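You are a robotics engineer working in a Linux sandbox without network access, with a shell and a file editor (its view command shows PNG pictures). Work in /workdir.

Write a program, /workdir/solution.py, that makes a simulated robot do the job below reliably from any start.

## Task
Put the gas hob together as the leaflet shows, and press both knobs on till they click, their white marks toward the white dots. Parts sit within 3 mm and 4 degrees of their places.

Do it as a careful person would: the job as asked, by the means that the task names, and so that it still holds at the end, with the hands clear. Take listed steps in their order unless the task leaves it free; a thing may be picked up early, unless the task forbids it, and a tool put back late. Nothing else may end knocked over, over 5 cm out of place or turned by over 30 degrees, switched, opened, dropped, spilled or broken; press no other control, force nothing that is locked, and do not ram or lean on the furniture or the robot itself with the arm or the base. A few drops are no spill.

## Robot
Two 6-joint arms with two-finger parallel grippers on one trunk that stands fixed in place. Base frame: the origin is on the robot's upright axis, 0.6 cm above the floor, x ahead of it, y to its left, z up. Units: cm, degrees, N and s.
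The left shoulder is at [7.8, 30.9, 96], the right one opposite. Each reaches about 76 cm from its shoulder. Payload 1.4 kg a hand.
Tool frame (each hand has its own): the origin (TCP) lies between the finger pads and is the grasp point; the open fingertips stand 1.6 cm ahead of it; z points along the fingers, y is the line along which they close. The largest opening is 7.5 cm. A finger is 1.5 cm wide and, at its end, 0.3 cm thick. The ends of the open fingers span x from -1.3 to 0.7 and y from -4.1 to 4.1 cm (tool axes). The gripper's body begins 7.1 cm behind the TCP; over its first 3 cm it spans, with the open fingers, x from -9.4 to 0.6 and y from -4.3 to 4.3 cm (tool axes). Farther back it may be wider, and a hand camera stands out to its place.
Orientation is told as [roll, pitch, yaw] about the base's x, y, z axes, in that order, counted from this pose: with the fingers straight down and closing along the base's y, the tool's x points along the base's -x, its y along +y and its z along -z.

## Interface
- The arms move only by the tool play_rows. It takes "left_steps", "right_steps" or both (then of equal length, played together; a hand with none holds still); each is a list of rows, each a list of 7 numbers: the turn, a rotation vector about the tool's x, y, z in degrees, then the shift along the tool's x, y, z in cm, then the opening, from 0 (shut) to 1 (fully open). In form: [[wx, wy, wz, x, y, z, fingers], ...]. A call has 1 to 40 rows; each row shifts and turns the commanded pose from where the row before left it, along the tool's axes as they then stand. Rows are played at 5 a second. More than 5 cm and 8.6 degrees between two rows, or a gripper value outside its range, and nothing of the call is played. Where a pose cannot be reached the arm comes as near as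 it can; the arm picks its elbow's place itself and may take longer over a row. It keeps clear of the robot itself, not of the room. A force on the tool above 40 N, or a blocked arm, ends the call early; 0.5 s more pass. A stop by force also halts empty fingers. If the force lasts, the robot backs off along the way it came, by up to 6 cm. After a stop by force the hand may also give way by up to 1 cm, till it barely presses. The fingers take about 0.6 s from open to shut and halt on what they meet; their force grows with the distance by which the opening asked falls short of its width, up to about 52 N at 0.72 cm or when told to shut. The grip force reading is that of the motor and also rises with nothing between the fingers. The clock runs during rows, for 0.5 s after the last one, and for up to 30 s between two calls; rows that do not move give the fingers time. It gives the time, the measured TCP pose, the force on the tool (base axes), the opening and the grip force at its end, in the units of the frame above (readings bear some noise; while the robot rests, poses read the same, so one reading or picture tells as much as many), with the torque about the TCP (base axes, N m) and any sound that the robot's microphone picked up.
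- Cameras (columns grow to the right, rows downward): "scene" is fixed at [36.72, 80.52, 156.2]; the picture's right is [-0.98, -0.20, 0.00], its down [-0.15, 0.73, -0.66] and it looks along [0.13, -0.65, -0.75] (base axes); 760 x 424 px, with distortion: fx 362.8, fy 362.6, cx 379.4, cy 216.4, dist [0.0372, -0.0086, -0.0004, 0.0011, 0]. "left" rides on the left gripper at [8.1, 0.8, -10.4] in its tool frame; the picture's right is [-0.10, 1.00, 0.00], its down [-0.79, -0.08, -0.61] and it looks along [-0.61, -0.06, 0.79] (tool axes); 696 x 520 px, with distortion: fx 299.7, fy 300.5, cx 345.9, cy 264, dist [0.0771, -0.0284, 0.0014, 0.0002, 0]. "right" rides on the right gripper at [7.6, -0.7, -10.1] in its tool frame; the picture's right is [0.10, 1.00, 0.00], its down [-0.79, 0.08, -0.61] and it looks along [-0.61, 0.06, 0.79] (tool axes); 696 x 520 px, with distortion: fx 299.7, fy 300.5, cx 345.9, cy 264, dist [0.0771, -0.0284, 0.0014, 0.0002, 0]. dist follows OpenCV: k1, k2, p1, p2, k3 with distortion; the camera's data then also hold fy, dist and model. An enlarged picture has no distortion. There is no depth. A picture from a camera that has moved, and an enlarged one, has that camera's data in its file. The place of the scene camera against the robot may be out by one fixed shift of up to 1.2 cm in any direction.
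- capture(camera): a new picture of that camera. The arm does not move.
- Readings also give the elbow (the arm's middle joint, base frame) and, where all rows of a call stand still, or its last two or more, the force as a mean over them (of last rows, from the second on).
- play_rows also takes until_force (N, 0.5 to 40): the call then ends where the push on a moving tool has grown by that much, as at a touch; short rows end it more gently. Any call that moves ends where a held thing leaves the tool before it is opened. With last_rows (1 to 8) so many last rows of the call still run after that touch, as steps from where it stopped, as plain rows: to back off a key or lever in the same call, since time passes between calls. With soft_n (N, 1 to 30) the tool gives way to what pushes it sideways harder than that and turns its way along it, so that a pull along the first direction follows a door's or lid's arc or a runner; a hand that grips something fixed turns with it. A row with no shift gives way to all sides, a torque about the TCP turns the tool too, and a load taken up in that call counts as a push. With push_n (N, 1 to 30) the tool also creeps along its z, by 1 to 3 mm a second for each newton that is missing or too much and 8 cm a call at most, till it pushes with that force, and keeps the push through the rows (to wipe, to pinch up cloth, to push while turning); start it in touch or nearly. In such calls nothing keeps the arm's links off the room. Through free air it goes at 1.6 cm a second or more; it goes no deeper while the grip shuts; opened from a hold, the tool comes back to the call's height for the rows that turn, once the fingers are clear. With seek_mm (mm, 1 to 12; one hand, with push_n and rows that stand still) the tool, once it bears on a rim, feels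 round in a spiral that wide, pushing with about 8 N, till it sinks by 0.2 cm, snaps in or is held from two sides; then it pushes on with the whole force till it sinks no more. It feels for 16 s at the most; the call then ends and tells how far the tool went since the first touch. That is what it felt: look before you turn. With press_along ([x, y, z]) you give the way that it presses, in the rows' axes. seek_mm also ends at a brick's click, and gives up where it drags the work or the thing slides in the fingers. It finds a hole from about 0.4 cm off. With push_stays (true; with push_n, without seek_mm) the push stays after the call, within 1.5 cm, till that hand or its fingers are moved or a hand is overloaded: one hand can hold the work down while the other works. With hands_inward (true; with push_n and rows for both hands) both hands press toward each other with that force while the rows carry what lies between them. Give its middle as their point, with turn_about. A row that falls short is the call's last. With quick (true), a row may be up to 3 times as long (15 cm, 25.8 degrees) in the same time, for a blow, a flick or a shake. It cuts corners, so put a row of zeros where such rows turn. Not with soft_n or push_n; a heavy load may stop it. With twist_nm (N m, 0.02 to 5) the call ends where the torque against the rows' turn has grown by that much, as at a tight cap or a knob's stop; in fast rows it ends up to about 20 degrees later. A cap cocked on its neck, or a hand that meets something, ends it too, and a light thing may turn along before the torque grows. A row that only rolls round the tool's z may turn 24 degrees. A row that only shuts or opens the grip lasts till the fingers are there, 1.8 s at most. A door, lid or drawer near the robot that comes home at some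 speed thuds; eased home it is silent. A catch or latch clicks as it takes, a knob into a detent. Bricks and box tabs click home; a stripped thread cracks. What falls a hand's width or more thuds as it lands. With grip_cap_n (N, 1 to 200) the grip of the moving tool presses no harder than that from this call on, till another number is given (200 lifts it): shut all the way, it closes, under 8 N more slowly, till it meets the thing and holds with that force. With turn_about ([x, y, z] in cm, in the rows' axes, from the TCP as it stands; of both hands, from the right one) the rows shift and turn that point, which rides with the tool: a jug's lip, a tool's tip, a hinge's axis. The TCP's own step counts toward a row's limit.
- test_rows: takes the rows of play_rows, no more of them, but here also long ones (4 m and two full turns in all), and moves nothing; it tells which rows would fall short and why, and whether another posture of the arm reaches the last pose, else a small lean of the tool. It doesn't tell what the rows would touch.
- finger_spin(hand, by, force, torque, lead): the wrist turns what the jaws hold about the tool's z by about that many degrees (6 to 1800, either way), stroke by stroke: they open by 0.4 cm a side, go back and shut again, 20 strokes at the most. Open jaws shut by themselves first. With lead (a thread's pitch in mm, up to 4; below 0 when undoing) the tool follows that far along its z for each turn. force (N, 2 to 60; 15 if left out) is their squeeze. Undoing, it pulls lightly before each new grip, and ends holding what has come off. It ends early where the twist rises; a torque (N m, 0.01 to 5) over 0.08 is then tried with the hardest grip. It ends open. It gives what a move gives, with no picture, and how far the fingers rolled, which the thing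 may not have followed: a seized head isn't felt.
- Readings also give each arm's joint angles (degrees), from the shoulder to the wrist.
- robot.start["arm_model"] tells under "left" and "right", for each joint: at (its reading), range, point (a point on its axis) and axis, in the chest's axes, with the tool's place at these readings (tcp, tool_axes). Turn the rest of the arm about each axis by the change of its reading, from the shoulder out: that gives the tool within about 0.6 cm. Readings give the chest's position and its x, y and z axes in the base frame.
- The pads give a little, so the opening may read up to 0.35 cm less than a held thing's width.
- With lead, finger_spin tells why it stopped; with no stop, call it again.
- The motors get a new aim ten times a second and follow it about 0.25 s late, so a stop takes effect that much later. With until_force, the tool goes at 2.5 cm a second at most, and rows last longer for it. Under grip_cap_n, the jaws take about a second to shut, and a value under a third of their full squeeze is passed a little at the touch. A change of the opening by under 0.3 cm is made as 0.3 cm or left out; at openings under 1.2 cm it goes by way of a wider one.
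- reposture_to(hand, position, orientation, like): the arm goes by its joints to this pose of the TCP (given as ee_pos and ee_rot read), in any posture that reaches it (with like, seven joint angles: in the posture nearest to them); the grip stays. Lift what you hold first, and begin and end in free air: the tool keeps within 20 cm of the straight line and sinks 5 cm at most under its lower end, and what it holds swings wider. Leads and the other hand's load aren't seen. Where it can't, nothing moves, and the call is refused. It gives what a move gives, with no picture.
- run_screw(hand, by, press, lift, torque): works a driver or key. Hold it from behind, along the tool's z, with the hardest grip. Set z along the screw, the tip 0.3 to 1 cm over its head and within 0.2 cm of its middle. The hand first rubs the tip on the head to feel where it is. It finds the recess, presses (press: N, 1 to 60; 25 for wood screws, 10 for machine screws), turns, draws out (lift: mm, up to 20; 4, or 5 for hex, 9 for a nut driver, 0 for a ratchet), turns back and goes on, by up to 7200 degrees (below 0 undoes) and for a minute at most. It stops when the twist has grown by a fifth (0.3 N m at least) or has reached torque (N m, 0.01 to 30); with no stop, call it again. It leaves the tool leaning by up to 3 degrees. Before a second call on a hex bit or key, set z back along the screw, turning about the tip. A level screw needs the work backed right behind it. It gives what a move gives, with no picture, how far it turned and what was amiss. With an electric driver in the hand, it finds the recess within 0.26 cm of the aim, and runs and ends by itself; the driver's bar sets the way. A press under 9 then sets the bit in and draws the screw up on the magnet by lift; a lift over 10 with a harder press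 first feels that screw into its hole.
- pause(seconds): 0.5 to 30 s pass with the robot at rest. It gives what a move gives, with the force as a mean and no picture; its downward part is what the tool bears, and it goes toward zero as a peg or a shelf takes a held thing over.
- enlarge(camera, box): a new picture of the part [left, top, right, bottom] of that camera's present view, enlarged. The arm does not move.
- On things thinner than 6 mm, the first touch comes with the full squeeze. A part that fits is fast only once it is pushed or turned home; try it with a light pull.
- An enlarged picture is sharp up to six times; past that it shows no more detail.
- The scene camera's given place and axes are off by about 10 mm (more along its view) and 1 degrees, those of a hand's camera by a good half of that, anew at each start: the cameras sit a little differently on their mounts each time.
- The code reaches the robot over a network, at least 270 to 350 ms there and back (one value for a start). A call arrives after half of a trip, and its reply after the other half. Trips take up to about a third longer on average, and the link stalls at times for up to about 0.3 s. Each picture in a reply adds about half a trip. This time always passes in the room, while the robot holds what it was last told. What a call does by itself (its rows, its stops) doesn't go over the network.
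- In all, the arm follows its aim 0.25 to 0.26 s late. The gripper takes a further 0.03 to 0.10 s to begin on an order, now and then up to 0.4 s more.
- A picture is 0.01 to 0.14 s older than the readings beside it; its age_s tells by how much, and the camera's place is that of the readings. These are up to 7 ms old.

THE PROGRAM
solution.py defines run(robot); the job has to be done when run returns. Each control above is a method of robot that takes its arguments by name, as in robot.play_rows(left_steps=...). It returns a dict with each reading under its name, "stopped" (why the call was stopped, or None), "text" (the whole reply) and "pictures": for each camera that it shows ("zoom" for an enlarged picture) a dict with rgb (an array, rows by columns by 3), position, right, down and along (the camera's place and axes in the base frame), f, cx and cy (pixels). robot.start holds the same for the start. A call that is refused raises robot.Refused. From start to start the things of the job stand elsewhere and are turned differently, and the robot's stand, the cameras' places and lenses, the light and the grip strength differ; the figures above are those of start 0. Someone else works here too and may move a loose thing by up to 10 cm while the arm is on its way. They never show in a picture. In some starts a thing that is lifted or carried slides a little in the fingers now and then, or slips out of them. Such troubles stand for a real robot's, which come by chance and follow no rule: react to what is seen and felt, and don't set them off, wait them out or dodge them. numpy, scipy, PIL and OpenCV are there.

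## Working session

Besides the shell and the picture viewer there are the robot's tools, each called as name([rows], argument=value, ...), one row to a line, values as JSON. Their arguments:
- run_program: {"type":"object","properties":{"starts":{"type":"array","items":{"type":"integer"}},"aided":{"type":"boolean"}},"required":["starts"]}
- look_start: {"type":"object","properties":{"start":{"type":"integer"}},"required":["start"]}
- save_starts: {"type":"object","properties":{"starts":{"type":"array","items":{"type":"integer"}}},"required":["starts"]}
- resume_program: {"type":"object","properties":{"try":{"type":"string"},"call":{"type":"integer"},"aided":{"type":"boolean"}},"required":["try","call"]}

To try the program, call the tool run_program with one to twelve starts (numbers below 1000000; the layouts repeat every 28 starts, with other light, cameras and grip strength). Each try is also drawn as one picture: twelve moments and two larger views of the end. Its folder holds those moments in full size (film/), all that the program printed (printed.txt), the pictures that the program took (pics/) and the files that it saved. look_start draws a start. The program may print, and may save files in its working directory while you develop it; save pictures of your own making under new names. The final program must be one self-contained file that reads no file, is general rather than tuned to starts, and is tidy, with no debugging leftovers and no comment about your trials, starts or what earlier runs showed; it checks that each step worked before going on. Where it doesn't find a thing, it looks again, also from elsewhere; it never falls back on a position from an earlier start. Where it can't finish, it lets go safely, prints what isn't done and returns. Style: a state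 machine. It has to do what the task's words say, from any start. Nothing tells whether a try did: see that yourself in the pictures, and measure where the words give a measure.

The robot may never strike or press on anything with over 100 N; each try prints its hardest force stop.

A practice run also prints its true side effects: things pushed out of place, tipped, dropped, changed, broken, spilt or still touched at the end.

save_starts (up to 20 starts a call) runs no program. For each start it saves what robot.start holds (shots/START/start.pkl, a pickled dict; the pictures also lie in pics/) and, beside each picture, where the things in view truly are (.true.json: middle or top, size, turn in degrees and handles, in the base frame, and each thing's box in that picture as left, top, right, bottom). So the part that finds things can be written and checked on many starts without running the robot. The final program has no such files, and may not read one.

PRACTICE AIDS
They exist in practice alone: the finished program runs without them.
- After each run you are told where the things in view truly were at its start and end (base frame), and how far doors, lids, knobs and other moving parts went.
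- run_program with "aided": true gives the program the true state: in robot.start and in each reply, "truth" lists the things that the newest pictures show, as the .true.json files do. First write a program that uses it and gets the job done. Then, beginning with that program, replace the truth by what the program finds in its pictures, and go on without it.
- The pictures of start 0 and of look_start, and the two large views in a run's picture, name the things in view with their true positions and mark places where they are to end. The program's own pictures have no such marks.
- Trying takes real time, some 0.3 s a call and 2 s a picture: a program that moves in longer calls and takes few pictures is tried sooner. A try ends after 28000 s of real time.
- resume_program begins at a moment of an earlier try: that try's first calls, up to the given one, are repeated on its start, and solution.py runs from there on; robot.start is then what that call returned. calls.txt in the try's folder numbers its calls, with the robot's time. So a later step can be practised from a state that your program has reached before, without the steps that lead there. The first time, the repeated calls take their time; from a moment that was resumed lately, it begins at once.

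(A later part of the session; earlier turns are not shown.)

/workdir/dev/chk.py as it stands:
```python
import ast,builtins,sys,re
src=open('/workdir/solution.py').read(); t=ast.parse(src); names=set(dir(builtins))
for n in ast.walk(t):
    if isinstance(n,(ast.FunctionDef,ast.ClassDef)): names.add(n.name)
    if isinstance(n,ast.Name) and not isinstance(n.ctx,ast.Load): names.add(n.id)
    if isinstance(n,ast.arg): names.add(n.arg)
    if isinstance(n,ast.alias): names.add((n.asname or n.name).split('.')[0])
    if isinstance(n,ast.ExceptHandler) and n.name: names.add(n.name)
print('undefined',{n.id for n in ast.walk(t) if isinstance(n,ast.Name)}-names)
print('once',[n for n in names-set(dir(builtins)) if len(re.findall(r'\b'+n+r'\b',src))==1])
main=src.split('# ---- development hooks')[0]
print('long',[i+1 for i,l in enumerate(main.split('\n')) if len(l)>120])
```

```bash
cd /workdir && ls && ls src dev && wc -l src/*.py && cat dev/mk.sh && cat dev/hook.py && python3 dev/chk.py
```

```text
dev
pics
runs
shots
solution.py
src
start0
view
dev:
B.py
L.py
S.py
T.py
c1.py
c10.py
c11.py
c2.py
c3.py
c4.py
c5.py
c6.py
c7.py
c8.py
c9.py
cal.py
cases.py
chk.py
d1.py
d2.py
d3.py
d4.py
d5.py
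d6.py
d7.py
d8.py
d9.py
drop.py
e1.py
e10.py
e11.py
e2.py
e3.py
e4.py
e5.py
e6.py
e7.py
e8.py
e9.py
ed.py
g1.py
g2.py
g3.py
g4.py
g5.py
g6.py
g7.py
g8.py
h1.py
h2.py
h3.py
h4.py
h5.py
h6.py
held.py
hook.py
k1.pkl
k1.py
k2.py
k3.py
l.sh
lib0.py
mk.sh
mont.py
p1.py
p2.py
q.py
r1.py
r2.py
r3.py
r4.py
resume.py
rows.pkl
s.sh
sights.pkl
src_023
survey.py
survey2.py
survey3.py
t.py
t1.py
t2.py
t3.py
t4.py
t5.py
tu.py
v.py
views.pkl
w.py

src:
1_base.py
2_shapes.py
3_vision.py
4_arm.py
5_world.py
6_plan.py
7_task.py
  182 src/1_base.py
  231 src/2_shapes.py
  225 src/3_vision.py
  310 src/4_arm.py
  333 src/5_world.py
  183 src/6_plan.py
  434 src/7_task.py
 1898 total
#!/bin/bash
cd /workdir; cat src/[1-9]*.py "$@" > solution.py; python3 -c "import ast;ast.parse(open('solution.py').read())"


# ---- development hooks
import pickle, time, sys
np.set_printoptions(precision=2, suppress=True, linewidth=200)
LOG=[]; SHOTS=[]; _out=open('log.txt','w'); say=print
def print(*a): say(*a,file=_out,flush=True)
_pi=Picture.__init__
def _init(s,shot):
    _pi(s,shot); s.no=len(SHOTS); d=dict(shot); d['rgb']=cv2.imencode('.png',np.asarray(shot['rgb']))[1]; SHOTS.append(d)
Picture.__init__=_init
_pf=Picture.fit
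def _fit(s,shape,guess,doubt,others=(),pivot=None,starts=60):
    t=time.process_time(); r=_pf(s,shape,guess,doubt,others,pivot,starts)
    pv=guess[:3,3] if pivot is None else pivot
    nm=getattr(shape,'name','?')
    print(f'   fit#{len(LOG)} p{s.no} {nm} {sys._getframe(1).f_code.co_name}<{sys._getframe(2).f_code.co_name}<{sys._getframe(3).f_code.co_name} sc {r.score:.2f} n {r.length/3:.0f} d {twist_between(guess,r.pose,pv)} {time.process_time()-t:.1f}s')
    e=s.outline(shape,r.pose,others)[0]
    LOG.append(dict(no=s.no,name=nm,camera=s.camera.copy(),guess=guess.copy(),doubt=doubt,pivot=pivot,others=[(getattr(o.shape,'name','?'),o.pose.copy()) for o in others],pose=r.pose,score=r.score,usable=cv2.imencode('.png',s.usable)[1],px=s.project(apply(r.pose,e[:,:3])),by='<'.join(sys._getframe(k).f_code.co_name for k in(2,3,4,5)),starts=starts))
    return r
Picture.fit=_fit
_nu=Arm.nudge; _pu=Arm._pulse; PULSES=[]
def _pulse(s,steps):
    b=s.joints; br=s.breakaway.copy(); _pu(s,steps); PULSES.append((steps,s.joints-b,br,s.load,b))
def _nudge(s,goal,point,tolerance,tries=8):
    n=len(PULSES); a=twist_between(s.tool,goal,apply(s.tool,point)); r=_nu(s,goal,point,tolerance,tries)
    print(f'   nudge {len(PULSES)-n} {a} -> {twist_between(s.tool,goal,apply(s.tool,point))} {r:.1f} F{s.force} t{s.reply["clock"]}')
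    return r
Arm.nudge=_nudge; Arm._pulse=_pulse
EXTRA={}
def _wrap(name):
    f=getattr(Assembly,name)
    def g(s):
        print(f'== {name} {s.arm.side} {s.step.name if s.step else ""} t{s.arm.reply["clock"]} real{time.time()-T0:.0f}'); r=f(s)
        if name=='plan':
            e=Rotation.from_matrix(s.grasp.hold[:3,:3]@np.diag([-1,1,-1.])).as_euler('xyz',degrees=True); print('   grasp',s.grasp.arm.side,s.grasp.grip.radius,e,round(s.grasp.cost,1),s.errand.name,'part',s.part.place,round(tilt_of(s.part.pose),1))
        if name=='inspect':
            f_=inverse(s.hob.pose)@s.part.pose; print('   SEATED',s.step.name,f_[:3,3]-s.step.home,round(tilt_of(f_),1),round(wrapped(yaw_of(f_),s.part.shape.period or 1e-6),1))
        return r
    setattr(Assembly,name,g)
for _s in State:
    if _s is not State.DONE: _wrap(_s.name.lower())
T0=time.time()
_so=Arm.set_opening; _pd=Arm.push_down; _hh=Assembly.height_over_home; _rd=Arm._read
def _set(s,o): _so(s,o); print(f'   open {o:.1f} -> {s.opening}')
def _push(s,q,F): a=s.tool; _pd(s,q,F); print('   push',max(F),twist_between(a,s.tool,a[:3,3]),s.force)
def _h(s): r=_hh(s); print('   height',s.part.place-s.home(),'open',s.arm.opening); return r
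KEYS=set()
_sd=Arm.send
def _send(s,c,**o):
    _sd(s,c,**o)
    if o: print('   shut',o,s.opening,s.reply[s.side+'_grip_force'])
Arm.send=_send
def _read(s,r):
    _rd(s,r)
    for k in r:
        if 'sound' in k or 'hear' in k: print('   SOUND',k,r[k])
    if set(r)-KEYS: print('   keys',set(r)-KEYS); KEYS.update(r)
    if any(w in r.get('text','').lower() for w in('click','thud','sound')): print('   TEXT',r['text'][-200:].replace('\n',' | '))
Arm.set_opening=_set; Arm.push_down=_push; Assembly.height_over_home=_h; Arm._read=_read
_run=run
def run(robot):
    try: _run(robot)
    except Exception:
        import traceback; print('CRASH',traceback.format_exc()); say('CRASHED, see log.txt')
    finally: pickle.dump(dict(log=LOG,shots=SHOTS,pulses=PULSES,extra=EXTRA),open('log.pkl','wb'))
# ---- snapshots for resuming
class _Count:
    def __init__(s,r): s._r=r; s.n=0; s.start=r.start; s.Refused=r.Refused
    def __getattr__(s,k):
        f=getattr(s._r,k)
        def g(**a): s.n+=1; return f(**a)
        return g
RESUME=None
_ai=Assembly.__init__; _ch=Assembly.choose; _fh=Assembly.find_hob
def _ainit(s,robot):
    r=_Count(robot)
    if RESUME: r.start={**RESUME['start'],**{k:v for k,v in robot.start.items() if k not in('pictures','arm_model','chest position','chest axes')}}; r.n=RESUME['n']
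    _ai(s,r); s._all=[s.world.leaflet]+s.world.trays+s.world.loose
    EXTRA['start']=dict(r.start,pictures={k:dict(v,rgb=np.zeros_like(v['rgb'])) for k,v in r.start['pictures'].items()})
def _choose(s):
    c=s.calibration; print('   call',s.robot.n)
    EXTRA[s.robot.n]=dict(n=s.robot.n,state=c.state.copy(),doubt=c.doubt.copy(),arms=[(a.mount.copy(),a.breakaway.copy(),c.postures[a]) for a in s.arms],arm=s.arms.index(s.arm),
        things=[(t.pose,t.sure,t in s.world.loose) for t in s._all],seated=[x.seated for x in s.steps],names=[t.shape.name for t in s._all],tries=next((x.tries for x in s.steps if x.seated is None),0))
    return _ch(s)
def _find(s):
    global RESUME
    R=RESUME
    if not R: return _fh(s)
    RESUME=None; c=s.calibration; c.state,c.doubt=R['state'],R['doubt']; c._publish(); s.uncalibrated=[]; s.arm=s.arms[R['arm']]
    for a,(m,b,p) in zip(s.arms,R['arms']): a.mount,a.breakaway,c.postures[a]=m,b,p
    if 'names' not in R:
        order=['leaflet','tray','pan support','drip plate','large burner base','large flame ring','small burner base','knob','small flame ring','large burner cap','small burner cap']
        al=sorted(s._all,key=lambda t:order.index(t.shape.name))
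    else:
        pool=list(s._all); al=[]
        for n in R['names']: t=[x for x in pool if x.shape.name==n][0]; pool.remove(t); al.append(t)
    for t,(p,u,l) in zip(al,R['things']):
        t.pose,t.sure=p,u
        if not l and t in s.world.loose: s.world.loose.remove(t)
    for x,p in zip(s.steps,R['seated']): x.seated=p
    d=[(x.shape,x.seated) for x in s.steps if x.seated is not None]
    if d: s.hob.shape=assembly_shape(d)
    s.steps=s.steps[:len(d)+R['more']]
    s.steps[len(d)].tries=R.get('tries',1)
    return State.CHOOSE
Assembly.__init__=_ainit; Assembly.choose=_choose; Assembly.find_hob=_find
undefined set()
once ['__getattr__', 'pick', 'offer', 'calibrate', 'span', 'press', 'locate', 'approach', 'lift', 'recover', 'survey']
long [370, 932, 934, 1378, 1432, 1598, 1722]
```

```bash
cd /workdir && cat src/1_base.py src/2_shapes.py
```

```text
"""Assemble a two-burner gas hob with a two-armed robot.

Everything is located by fitting edge models to the hand cameras' pictures.
The hob doubles as the calibration target that tells where each hand truly is.
Lengths are in cm, angles in degrees, forces in N; poses are 4x4 matrices.
"""
import itertools
from copy import copy
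from dataclasses import dataclass, field, replace
from enum import Enum, auto

import cv2
import numpy as np
from scipy.spatial.transform import Rotation

UP = np.array([0.0, 0.0, 1.0])


# ---------------------------------------------------------------- geometry

def turn(vector):
    """Rotation matrix (or a stack of them) for a rotation vector."""
    return Rotation.from_rotvec(np.asarray(vector, float), degrees=True).as_matrix()


def turn_vector(matrix):
    return Rotation.from_matrix(matrix).as_rotvec(degrees=True)


def pose(position=(0, 0, 0), rotation=None):
    position = np.asarray(position, float)
    rotation = np.eye(3) if rotation is None else rotation
    result = np.zeros(np.broadcast_shapes(position.shape[:-1], rotation.shape[:-2]) + (4, 4))
    result[..., :3, :3], result[..., :3, 3], result[..., 3, 3] = rotation, position, 1
    return result


def level(position, yaw=0.0):
    return pose(position, turn(yaw * UP))


def inverse(frame):
    return np.linalg.inv(frame)


def apply(frame, points):
    return np.asarray(points, float) @ frame[:3, :3].T + frame[:3, 3]


def apply_each(frames, points):
    return points @ frames[:, :3, :3].swapaxes(1, 2) + frames[:, None, :3, 3]


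def raised(frame, height):
    return pose(height * UP) @ frame


def twisted(frame, twist, pivot):
    """The frame turned about the pivot by twist[:3] and shifted by twist[3:]."""
    rotation = turn(twist[:3])
    return pose(pivot + twist[3:] - rotation @ pivot, rotation) @ frame


def twist_between(start, end, pivot):
    step = end @ inverse(start)
    return np.r_[turn_vector(step[:3, :3]), apply(step, pivot) - pivot]


def yaw_of(frame):
    return np.degrees(np.arctan2(frame[1, 0] - frame[0, 1], frame[0, 0] + frame[1, 1]))


def tilt_of(frame):
    return np.degrees(np.arccos(np.clip(frame[2, 2], -1, 1)))


def wrapped(angle, period=360.0):
    return (angle + period / 2) % period - period / 2


def unit(vectors):
    return vectors / (np.linalg.norm(vectors, axis=-1, keepdims=True) + 1e-12)


def attitude(yaw, lean=0.0, roll=0.0):
    """Tool axes: fingers down, then rolled, leant ahead about the closing line, and yawed."""
    angles = np.stack(np.broadcast_arrays(roll, np.negative(lean), yaw), -1)
    return Rotation.from_euler("xyz", angles, degrees=True).as_matrix() @ np.diag([-1.0, 1.0, -1.0])


def spread(tilt, yaw, across, height):
    """Covariance of a twist, from its standard deviations."""
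    return np.diag(np.square([tilt, tilt, yaw, across, across, height]) + 1e-10)


class Tube:
    """An upright hollow cylinder; a negative inner radius makes it solid."""

    def __init__(self, inner, outer, bottom, top, middle=(0, 0)):
        self.inner, self.outer, self.bottom, self.top = inner, outer, bottom, top
        self.middle = np.array(middle, float)

    def distance(self, points):
        radius = np.linalg.norm(points[..., :2] - self.middle, axis=-1)
        beside = np.maximum(self.inner - radius, radius - self.outer)
        above = np.maximum(self.bottom - points[..., 2], points[..., 2] - self.top)
        return np.hypot(np.maximum(beside, 0), np.maximum(above, 0)) + np.minimum(np.maximum(beside, above), 0)

    def hides(self, points, eye, grow):
        ray = eye - points
        ends = (np.array([[self.bottom - grow], [self.top + grow]]) - points[:, 2]) / (ray[:, 2] + 1e-9)
        first, last = np.clip(np.sort(ends, axis=0), 0, 1)
        flat, way = points[:, :2] - self.middle, ray[:, :2]
        closest = np.clip(-(flat * way).sum(1) / ((way * way).sum(1) + 1e-9), first, last)
        radii = [np.linalg.norm(flat + t[:, None] * way, axis=1) for t in (first, last, closest)]
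        return (last > first) & (radii[2] < self.outer + grow) & (np.maximum(*radii[:2]) > self.inner - grow)


class Block:
    """A box between two corners."""

    def __init__(self, low, high):
        self.low, self.high = np.array(low, float), np.array(high, float)

    def distance(self, points):
        outside = np.maximum(self.low - points, points - self.high)
        return np.linalg.norm(np.maximum(outside, 0), axis=-1) + np.minimum(outside.max(-1), 0)

    def hides(self, points, eye, grow):
        ray = eye - points + 1e-9
        ends = np.sort([(self.low - grow - points) / ray, (self.high + grow - points) / ray], axis=0)
        return np.maximum(ends[0].max(1), 0) < np.minimum(ends[1].min(1), 1)


class Group:
    """Several solids, placed together by one pose."""

    def __init__(self, solids, frame):
        self.solids, self.into = solids, inverse(frame)

    def distance(self, points):
        local = apply(self.into, points)
        return np.min([solid.distance(local) for solid in self.solids], axis=0)

    def hides(self, points, eye, grow):
        local, eye = apply(self.into, points), apply(self.into, eye)
        hidden = np.zeros(len(points), bool)
        for solid in self.solids:
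            hidden |= solid.hides(local, eye, grow)
        return hidden


def circle(radius, height, middle=(0, 0)):
    """Edge samples: rows of a point and the step to the next one."""
    count = int(np.clip(radius * 60, 24, 240))
    angle = np.arange(count) * 2 * np.pi / count
    cos, sin, step = np.cos(angle), np.sin(angle), 2 * np.pi * radius / count
    return np.c_[middle[0] + radius * cos, middle[1] + radius * sin, np.full(count, height),
                 -step * sin, step * cos, np.zeros(count)]


def lines(corners, closed=False, step=0.1):
    """Edge samples along a chain of straight lines."""
    corners = np.array(corners, float)
    samples = []
    for start, end in zip(corners, np.roll(corners, -1, 0) if closed else corners[1:]):
        count = max(1, int(np.linalg.norm(end - start) / step))
        stride = (end - start) / count
        samples.append(np.c_[start + np.outer(np.arange(count) + 0.5, stride), np.tile(stride, (count, 1))])
    return np.vstack(samples)


def rectangle(x_from, x_to, half_width, height, step=0.1):
    return lines([(x_from, -half_width, height), (x_to, -half_width, height),
                  (x_to, half_width, height), (x_from, half_width, height)], True, step)


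def placed(edges, frame, weight=1.0):
    """The edges moved to a pose; the weight tells how much they count in a fit."""
    return np.c_[apply(frame, edges[:, :3]), weight * edges[:, 3:] @ frame[:3, :3].T]


# ---------------------------------------------------------------- the hob and its parts

@dataclass
class Grip:
    """A way to hold a part: the fingers close on a point at some radius from its axis."""

    radius: float
    width: float
    lowest: float  # how far down the fingertips go
    cost: float = 0.0
    radial: bool = True  # whether the fingers close along the radius or across it
    bearings: tuple = tuple(range(0, 360, 15))
    leans: tuple = (0, 8, 15, -8, 22, -16, 28, -24, 33, 38, 42, 46)
    rolls: tuple = ()  # rolled fingers pinch a wall corner to corner, which reaches farther
    slant: float = 0.0  # of the wall
    gap: float = 0.8  # room between each open finger and the part
    beneath: bool = False  # whether all this is meant for the part turned upside down about its foot


@dataclass
class Finish:
    """How a patch of a part's surface looks."""

    patch: np.ndarray
    brass: bool = False
    plain: bool = False
    darker: np.ndarray = None  # another patch, darker by at least the contrast
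    contrast: float = 1.0


@dataclass(eq=False)
class Shape:
    """Edges to recognise a thing by, the solids that it fills, and how to handle it."""

    name: str
    edges: np.ndarray
    solids: list
    cue: np.ndarray = None  # level edges that a search looks for
    finish: Finish = None
    grips: tuple = ()
    weight: float = 0.0
    period: float = 0.0  # the turn after which it looks the same; 0 if it is round
    enough: float = 0.45  # the share of its edges that a picture has to bear out
    rounded: int = 0  # so many of its first edge samples show only against the background
    clicks: bool = False
    underside: np.ndarray = field(default_factory=lambda: np.zeros((0, 6)))  # edges that show from below

    @property
    def radius(self):
        return np.linalg.norm(self.edges[:, :2], axis=1).max()

    @property
    def hull(self):
        """Points that outline it."""
        edges = np.vstack([self.edges, self.underside])
        return edges[::len(edges) // 180 + 1, :3]

    def seen_from(self, eye):
        """The edges that it does not hide itself from a point in its own frame."""
        edges = np.vstack([self.edges, self.underside]) if eye[2] < 0 else self.edges
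        body, rounded = Group(self.solids, np.eye(4)), edges[:self.rounded, :3]
        hidden = body.hides(edges[:, :3], eye, -0.04)
        hidden[:self.rounded] |= body.hides(rounded, 2 * rounded - eye, -0.11)
        return edges[~hidden]


HOB_HEIGHT = 6.2
HOB_CORNER = np.array([13.5, 22.0])
TRAY_FLOOR = 0.4
SEATS = {"large": (3.2, 11.0), "small": (3.2, -11.0)}
STEMS = {"large": (-9.8, 4.5), "small": (-9.8, -4.5)}
BARE_SPOTS = [(-8.8, 16, 0), (-8.8, -16, 0), (-5, 0, 0)]  # where the top has room for a small part
BURNER_RADIUS = {"large": 3.7, "small": 2.9}


def circles(profile, middle=(0, 0)):
    return np.vstack([circle(radius, height, middle) for radius, height in profile])


def chamfered(inner, outer, bottom, top, chamfer, middle=(0, 0)):
    """Edges and solids of a tube whose top edges are chamfered."""
    profile = [(outer, bottom), (outer, top - chamfer), (outer - chamfer, top),
               (inner + chamfer, top), (inner, top - chamfer)]
    return [circles(profile, middle)], [Tube(inner, outer, bottom, top - chamfer, middle),
                                        Tube(inner + chamfer, outer - chamfer, bottom, top, middle)]


def hob_shape():
    """The origin is the middle of the top; x points from the knobs to the burners."""
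    edges = [rectangle(-13.4, 13.4, 21.9, -0.02, 0.2), rectangle(-13.5, 13.5, 22, -0.27, 0.2)]
    solids = [Block((*-HOB_CORNER, -HOB_HEIGHT), (*HOB_CORNER, 0))]
    for seat, stem in zip(SEATS.values(), STEMS.values()):
        seat_edges, seat_solids = chamfered(1.51, 2.4, 0, 1.6, 0.2, seat)
        edges += seat_edges + [circle(0.27, 0.13, seat), circles([(0.18, 1.28), (0.3, 0)], stem),
                               placed(circle(0.45, 0, stem), pose((2.8, 0, 0)), weight=4)]
        solids += seat_solids + [Tube(-1, 0.3, 0, 1.2, stem)]
    return Shape("hob", np.vstack(edges), solids, enough=0.58, rounded=len(edges[0]))


def plate_shape():
    edges = circles([(7.4, 0.88), (7.25, 0.97), (6.9, 0.2), (2.8, 0.12), (2.8, 1.2), (2.52, 1.2), (2.52, 0.08)])
    solids = [Tube(2.52, 2.8, 0, 1.2), Tube(2.52, 7.0, 0, 0.15), Tube(7.1, 7.4, 0.1, 0.88)]
    grips = (Grip(0, 5.6, 0.35), Grip(7.2, 0.2, 0.4, cost=9, slant=22, gap=0.5))
    return Shape("drip plate", edges, solids, circles([(7.35, 1.0), (2.65, 1.0)]), Finish(circle(5, 0.2)), grips,
                 weight=1.0)


def base_shape(size):
    outer = BURNER_RADIUS[size]
    edges, solids = chamfered(outer - 0.51, outer, 1.59, 2.5, 0.1)
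    edges += [circles([(outer - 0.51, 1.6), (1.1, 1.62)])]
    solids += [Tube(-1, outer - 0.4, 1.48, 1.6), Tube(-1, 1.44, 0.18, 1.6), Tube(-1, 1.24, 0, 1.6)]
    finish = Finish(circle(outer - 0.25, 2.5), darker=circle(0.5, 1.6), contrast=2.0)
    grips = (Grip(0, 2 * outer, 1.2), Grip(outer - 0.25, 0.5, 1.75, cost=3, rolls=(32, 38, 44, 50), gap=0.65),
             Grip(0, 2.9, -1.1, beneath=True))
    return Shape(f"{size} burner base", np.vstack(edges), solids, circles([(outer, 2.45), (outer - 0.45, 2.45)]),
                 finish, grips, weight=0.8, underside=circles([(1.24, -0.02), (1.44, 0.18), (1.44, 1.3)]))


def ring_shape(size):
    outer = BURNER_RADIUS[size]
    edges, solids = chamfered(outer - 1.6, outer, 0.6, 1.7, 0.12)
    edges += [circle(outer - 1.6, 0.01)]
    solids += [Tube(outer - 1.6, outer - 0.6, 0, 0.8)]
    grips = (Grip(0, 2 * outer, 0.65), Grip(outer - 0.8, 1.6, 0.65, cost=3))
    grips += tuple(replace(grip, lowest=-1.4, beneath=True) for grip in grips)
    return Shape(f"{size} flame ring", np.vstack(edges), solids, circles([(outer, 1.65), (outer - 1.55, 1.65)]),
                 Finish(circle(outer - 0.8, 1.7), brass=True), grips, weight=1.0,
                 underside=circles([(outer - 0.6, 0), (outer - 0.6, 0.59)]))


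def cap_shape(size):
    outer = BURNER_RADIUS[size] - 0.75
    spigot = outer - 0.92
    solids = [Tube(-1, outer, 0.67, 1.19), Tube(-1, spigot, 0, 1.4)]
    grips = (Grip(0, 2 * outer, 0.62), Grip(0, 2 * spigot, -0.55, beneath=True))
    return Shape(f"{size} burner cap", circles([(outer, 0.67), (outer, 1.19)]), solids, circle(outer, 1.1),
                 Finish(circle(0.7 * outer, 1.3), plain=True), grips, weight=0.8,
                 underside=circles([(spigot - 0.15, -0.03), (spigot, 0.67)]))


def support_shape():
    edges = [circles([(7.57, 0.02), (7.57, 0.8), (8.3, 0.8), (8.3, 0.02)])]
    solids = [Tube(7.57, 8.3, 0, 0.8)]
    side = [(8.27, 0.8), (8.27, 6), (3.02, 6), (3.02, 5.19), (7.64, 5.19), (7.64, 0.8)]
    prong = np.vstack([lines([(x, y, z) for x, z in side]) for y in (-0.27, 0.27)]
                      + [lines([(x, -0.27, z), (x, 0.27, z)]) for x, z in side[1:4]])
    bars = [Block((7.64, -0.27, 0), (8.27, 0.27, 6)), Block((3.02, -0.27, 5.19), (8.27, 0.27, 6))]
    diagonals = (45, 135, 225, 315)
    for frame in (level((0, 0, 0), yaw) for yaw in diagonals):
        edges.append(placed(prong, frame))
        solids.append(Group(bars, frame))
    return Shape("pan support", np.vstack(edges), solids, circles([(7.57, 0.7), (8.3, 0.7)]), None,
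                 (Grip(4.7, 0.55, 4.4, radial=False, bearings=diagonals),), weight=2.5, period=90, enough=0.5)


def knob_shape():
    """Its x points along the white mark."""
    edges = [circles([(1.9, 0), (1.9, 0.59)]), rectangle(0.2, 1.69, 0.23, 2.43, 0.04),
             rectangle(-1.72, 1.74, 0.58, 2.3, 0.04), rectangle(-1.75, 1.75, 0.58, 0.59, 0.04)]
    edges += [lines([(x, y, 0.6), (x, y, 2.3)], step=0.04) for x in (-1.72, 1.72) for y in (-0.57, 0.57)]
    solids = [Tube(-1, 1.9, 0, 0.59), Block((-1.72, -0.58, 0.5), (1.72, 0.58, 2.32))]
    mark, tail = (lines([(0.6 * way, 0, 2.38), (1.4 * way, 0, 2.38)]) for way in (1, -1))
    grips = (Grip(0, 1.2, 0.75, radial=False, bearings=(0,)),
             Grip(0, 3.8, -0.8, leans=tuple(range(-65, 76, 10)), beneath=True))
    return Shape("knob", np.vstack(edges), solids, circle(1.9, 0.45), Finish(mark, darker=tail, contrast=1.1),
                 grips, weight=0.2, period=360, clicks=True)


def tray_shape():
    rim = rectangle(-19.45, 19.45, 13.95, 1.2, 0.2)
    rim = rim[(np.abs(rim[:, 0]) < 18.3) | (np.abs(rim[:, 1]) < 12.8)]
    walls = [Block((19.1, -14, 0), (19.45, 14, 1.22)), Block((-19.5, 13.6, 0), (19.5, 13.95, 1.22))]
    solids = [Block((-19.4, -13.9, 0), (19.4, 13.9, TRAY_FLOOR)), Group(walls, level((0, 0, 0), 180))] + walls
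    return Shape("tray", rim, solids, rim, period=180, enough=0.76)


def leaflet_shape():
    """A tent card; the origin is the middle of its front foot."""
    face = lines([(0, -21, 0.1), (0, 21, 0.1), (9.65, 21, 26.5), (9.65, -21, 26.5)], True, 0.2)
    card = Group([Block((0.1, -21, -3), (12, 21, 28))], pose(rotation=turn((0, 20, 0))))
    return Shape("leaflet", face, [card], enough=0.55)


def trunk_shape():
    """The robot's own trunk and shoulders."""
    solids = [Block((-20, -43, 62), (17, 43, 84.8)), Block((-20, -22, 0), (13, 22, 84))]
    return Shape("trunk", rectangle(-20, 17, 43, 84.8), solids + [Tube(-1, 4.5, 84, 108, (7.8, y)) for y in (30.9, -30.9)])


def assembly_shape(parts):
    """The hob with the parts that sit on it, each given as its shape and its pose on the hob."""
    bare = hob_shape()
    edges = [bare.edges] + [placed(shape.edges, frame, weight=0.3) for shape, frame in parts]
    solids = bare.solids + [Group(shape.solids, frame) for shape, frame in parts]
    return replace(bare, edges=np.vstack(edges), solids=solids, enough=0.5)


@dataclass(eq=False)
class Step:
    """One part to fit."""

    burner: str
    shape: Shape
    home: np.ndarray  # its place on the hob
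    depth: float  # how far it slides into or over what holds it
    holder: "Step" = None  # the step whose part centres it, if the hob does not
    rest: float = 0.05  # how far above its place the hand stops lowering it
    seated: np.ndarray = None  # its pose on the hob, once it has been seen to sit there
    tries: int = 0

    @property
    def name(self):
        return f"{self.shape.name} ({self.burner} burner)"


def leaflet_steps():
    """The leaflet's order: drip plates, burner bases, flame rings, caps, pan supports, knobs."""
    plate, support, knob = plate_shape(), support_shape(), knob_shape()
    burners = []
    for size, seat in SEATS.items():
        drip = Step(size, plate, np.r_[seat, 0.0], 1.6)
        base = Step(size, base_shape(size), np.r_[seat, 0.3], 1.3)
        ring = Step(size, ring_shape(size), np.r_[seat, 2.2], 0.6, base)
        burners.append([drip, base, ring, Step(size, cap_shape(size), np.r_[seat, 3.2], 0.7, ring, rest=0.25),
                        Step(size, support, np.r_[seat, 0.0], 1.0, drip),
                        Step(size, knob, np.r_[STEMS[size], 0.1], 1.2, rest=0.5)])
    # Each pair begins on the side on which the last one ended, which spares a change of arms.
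    return [step for index, pair in enumerate(zip(*burners)) for step in (pair if index % 2 else pair[::-1])]
```

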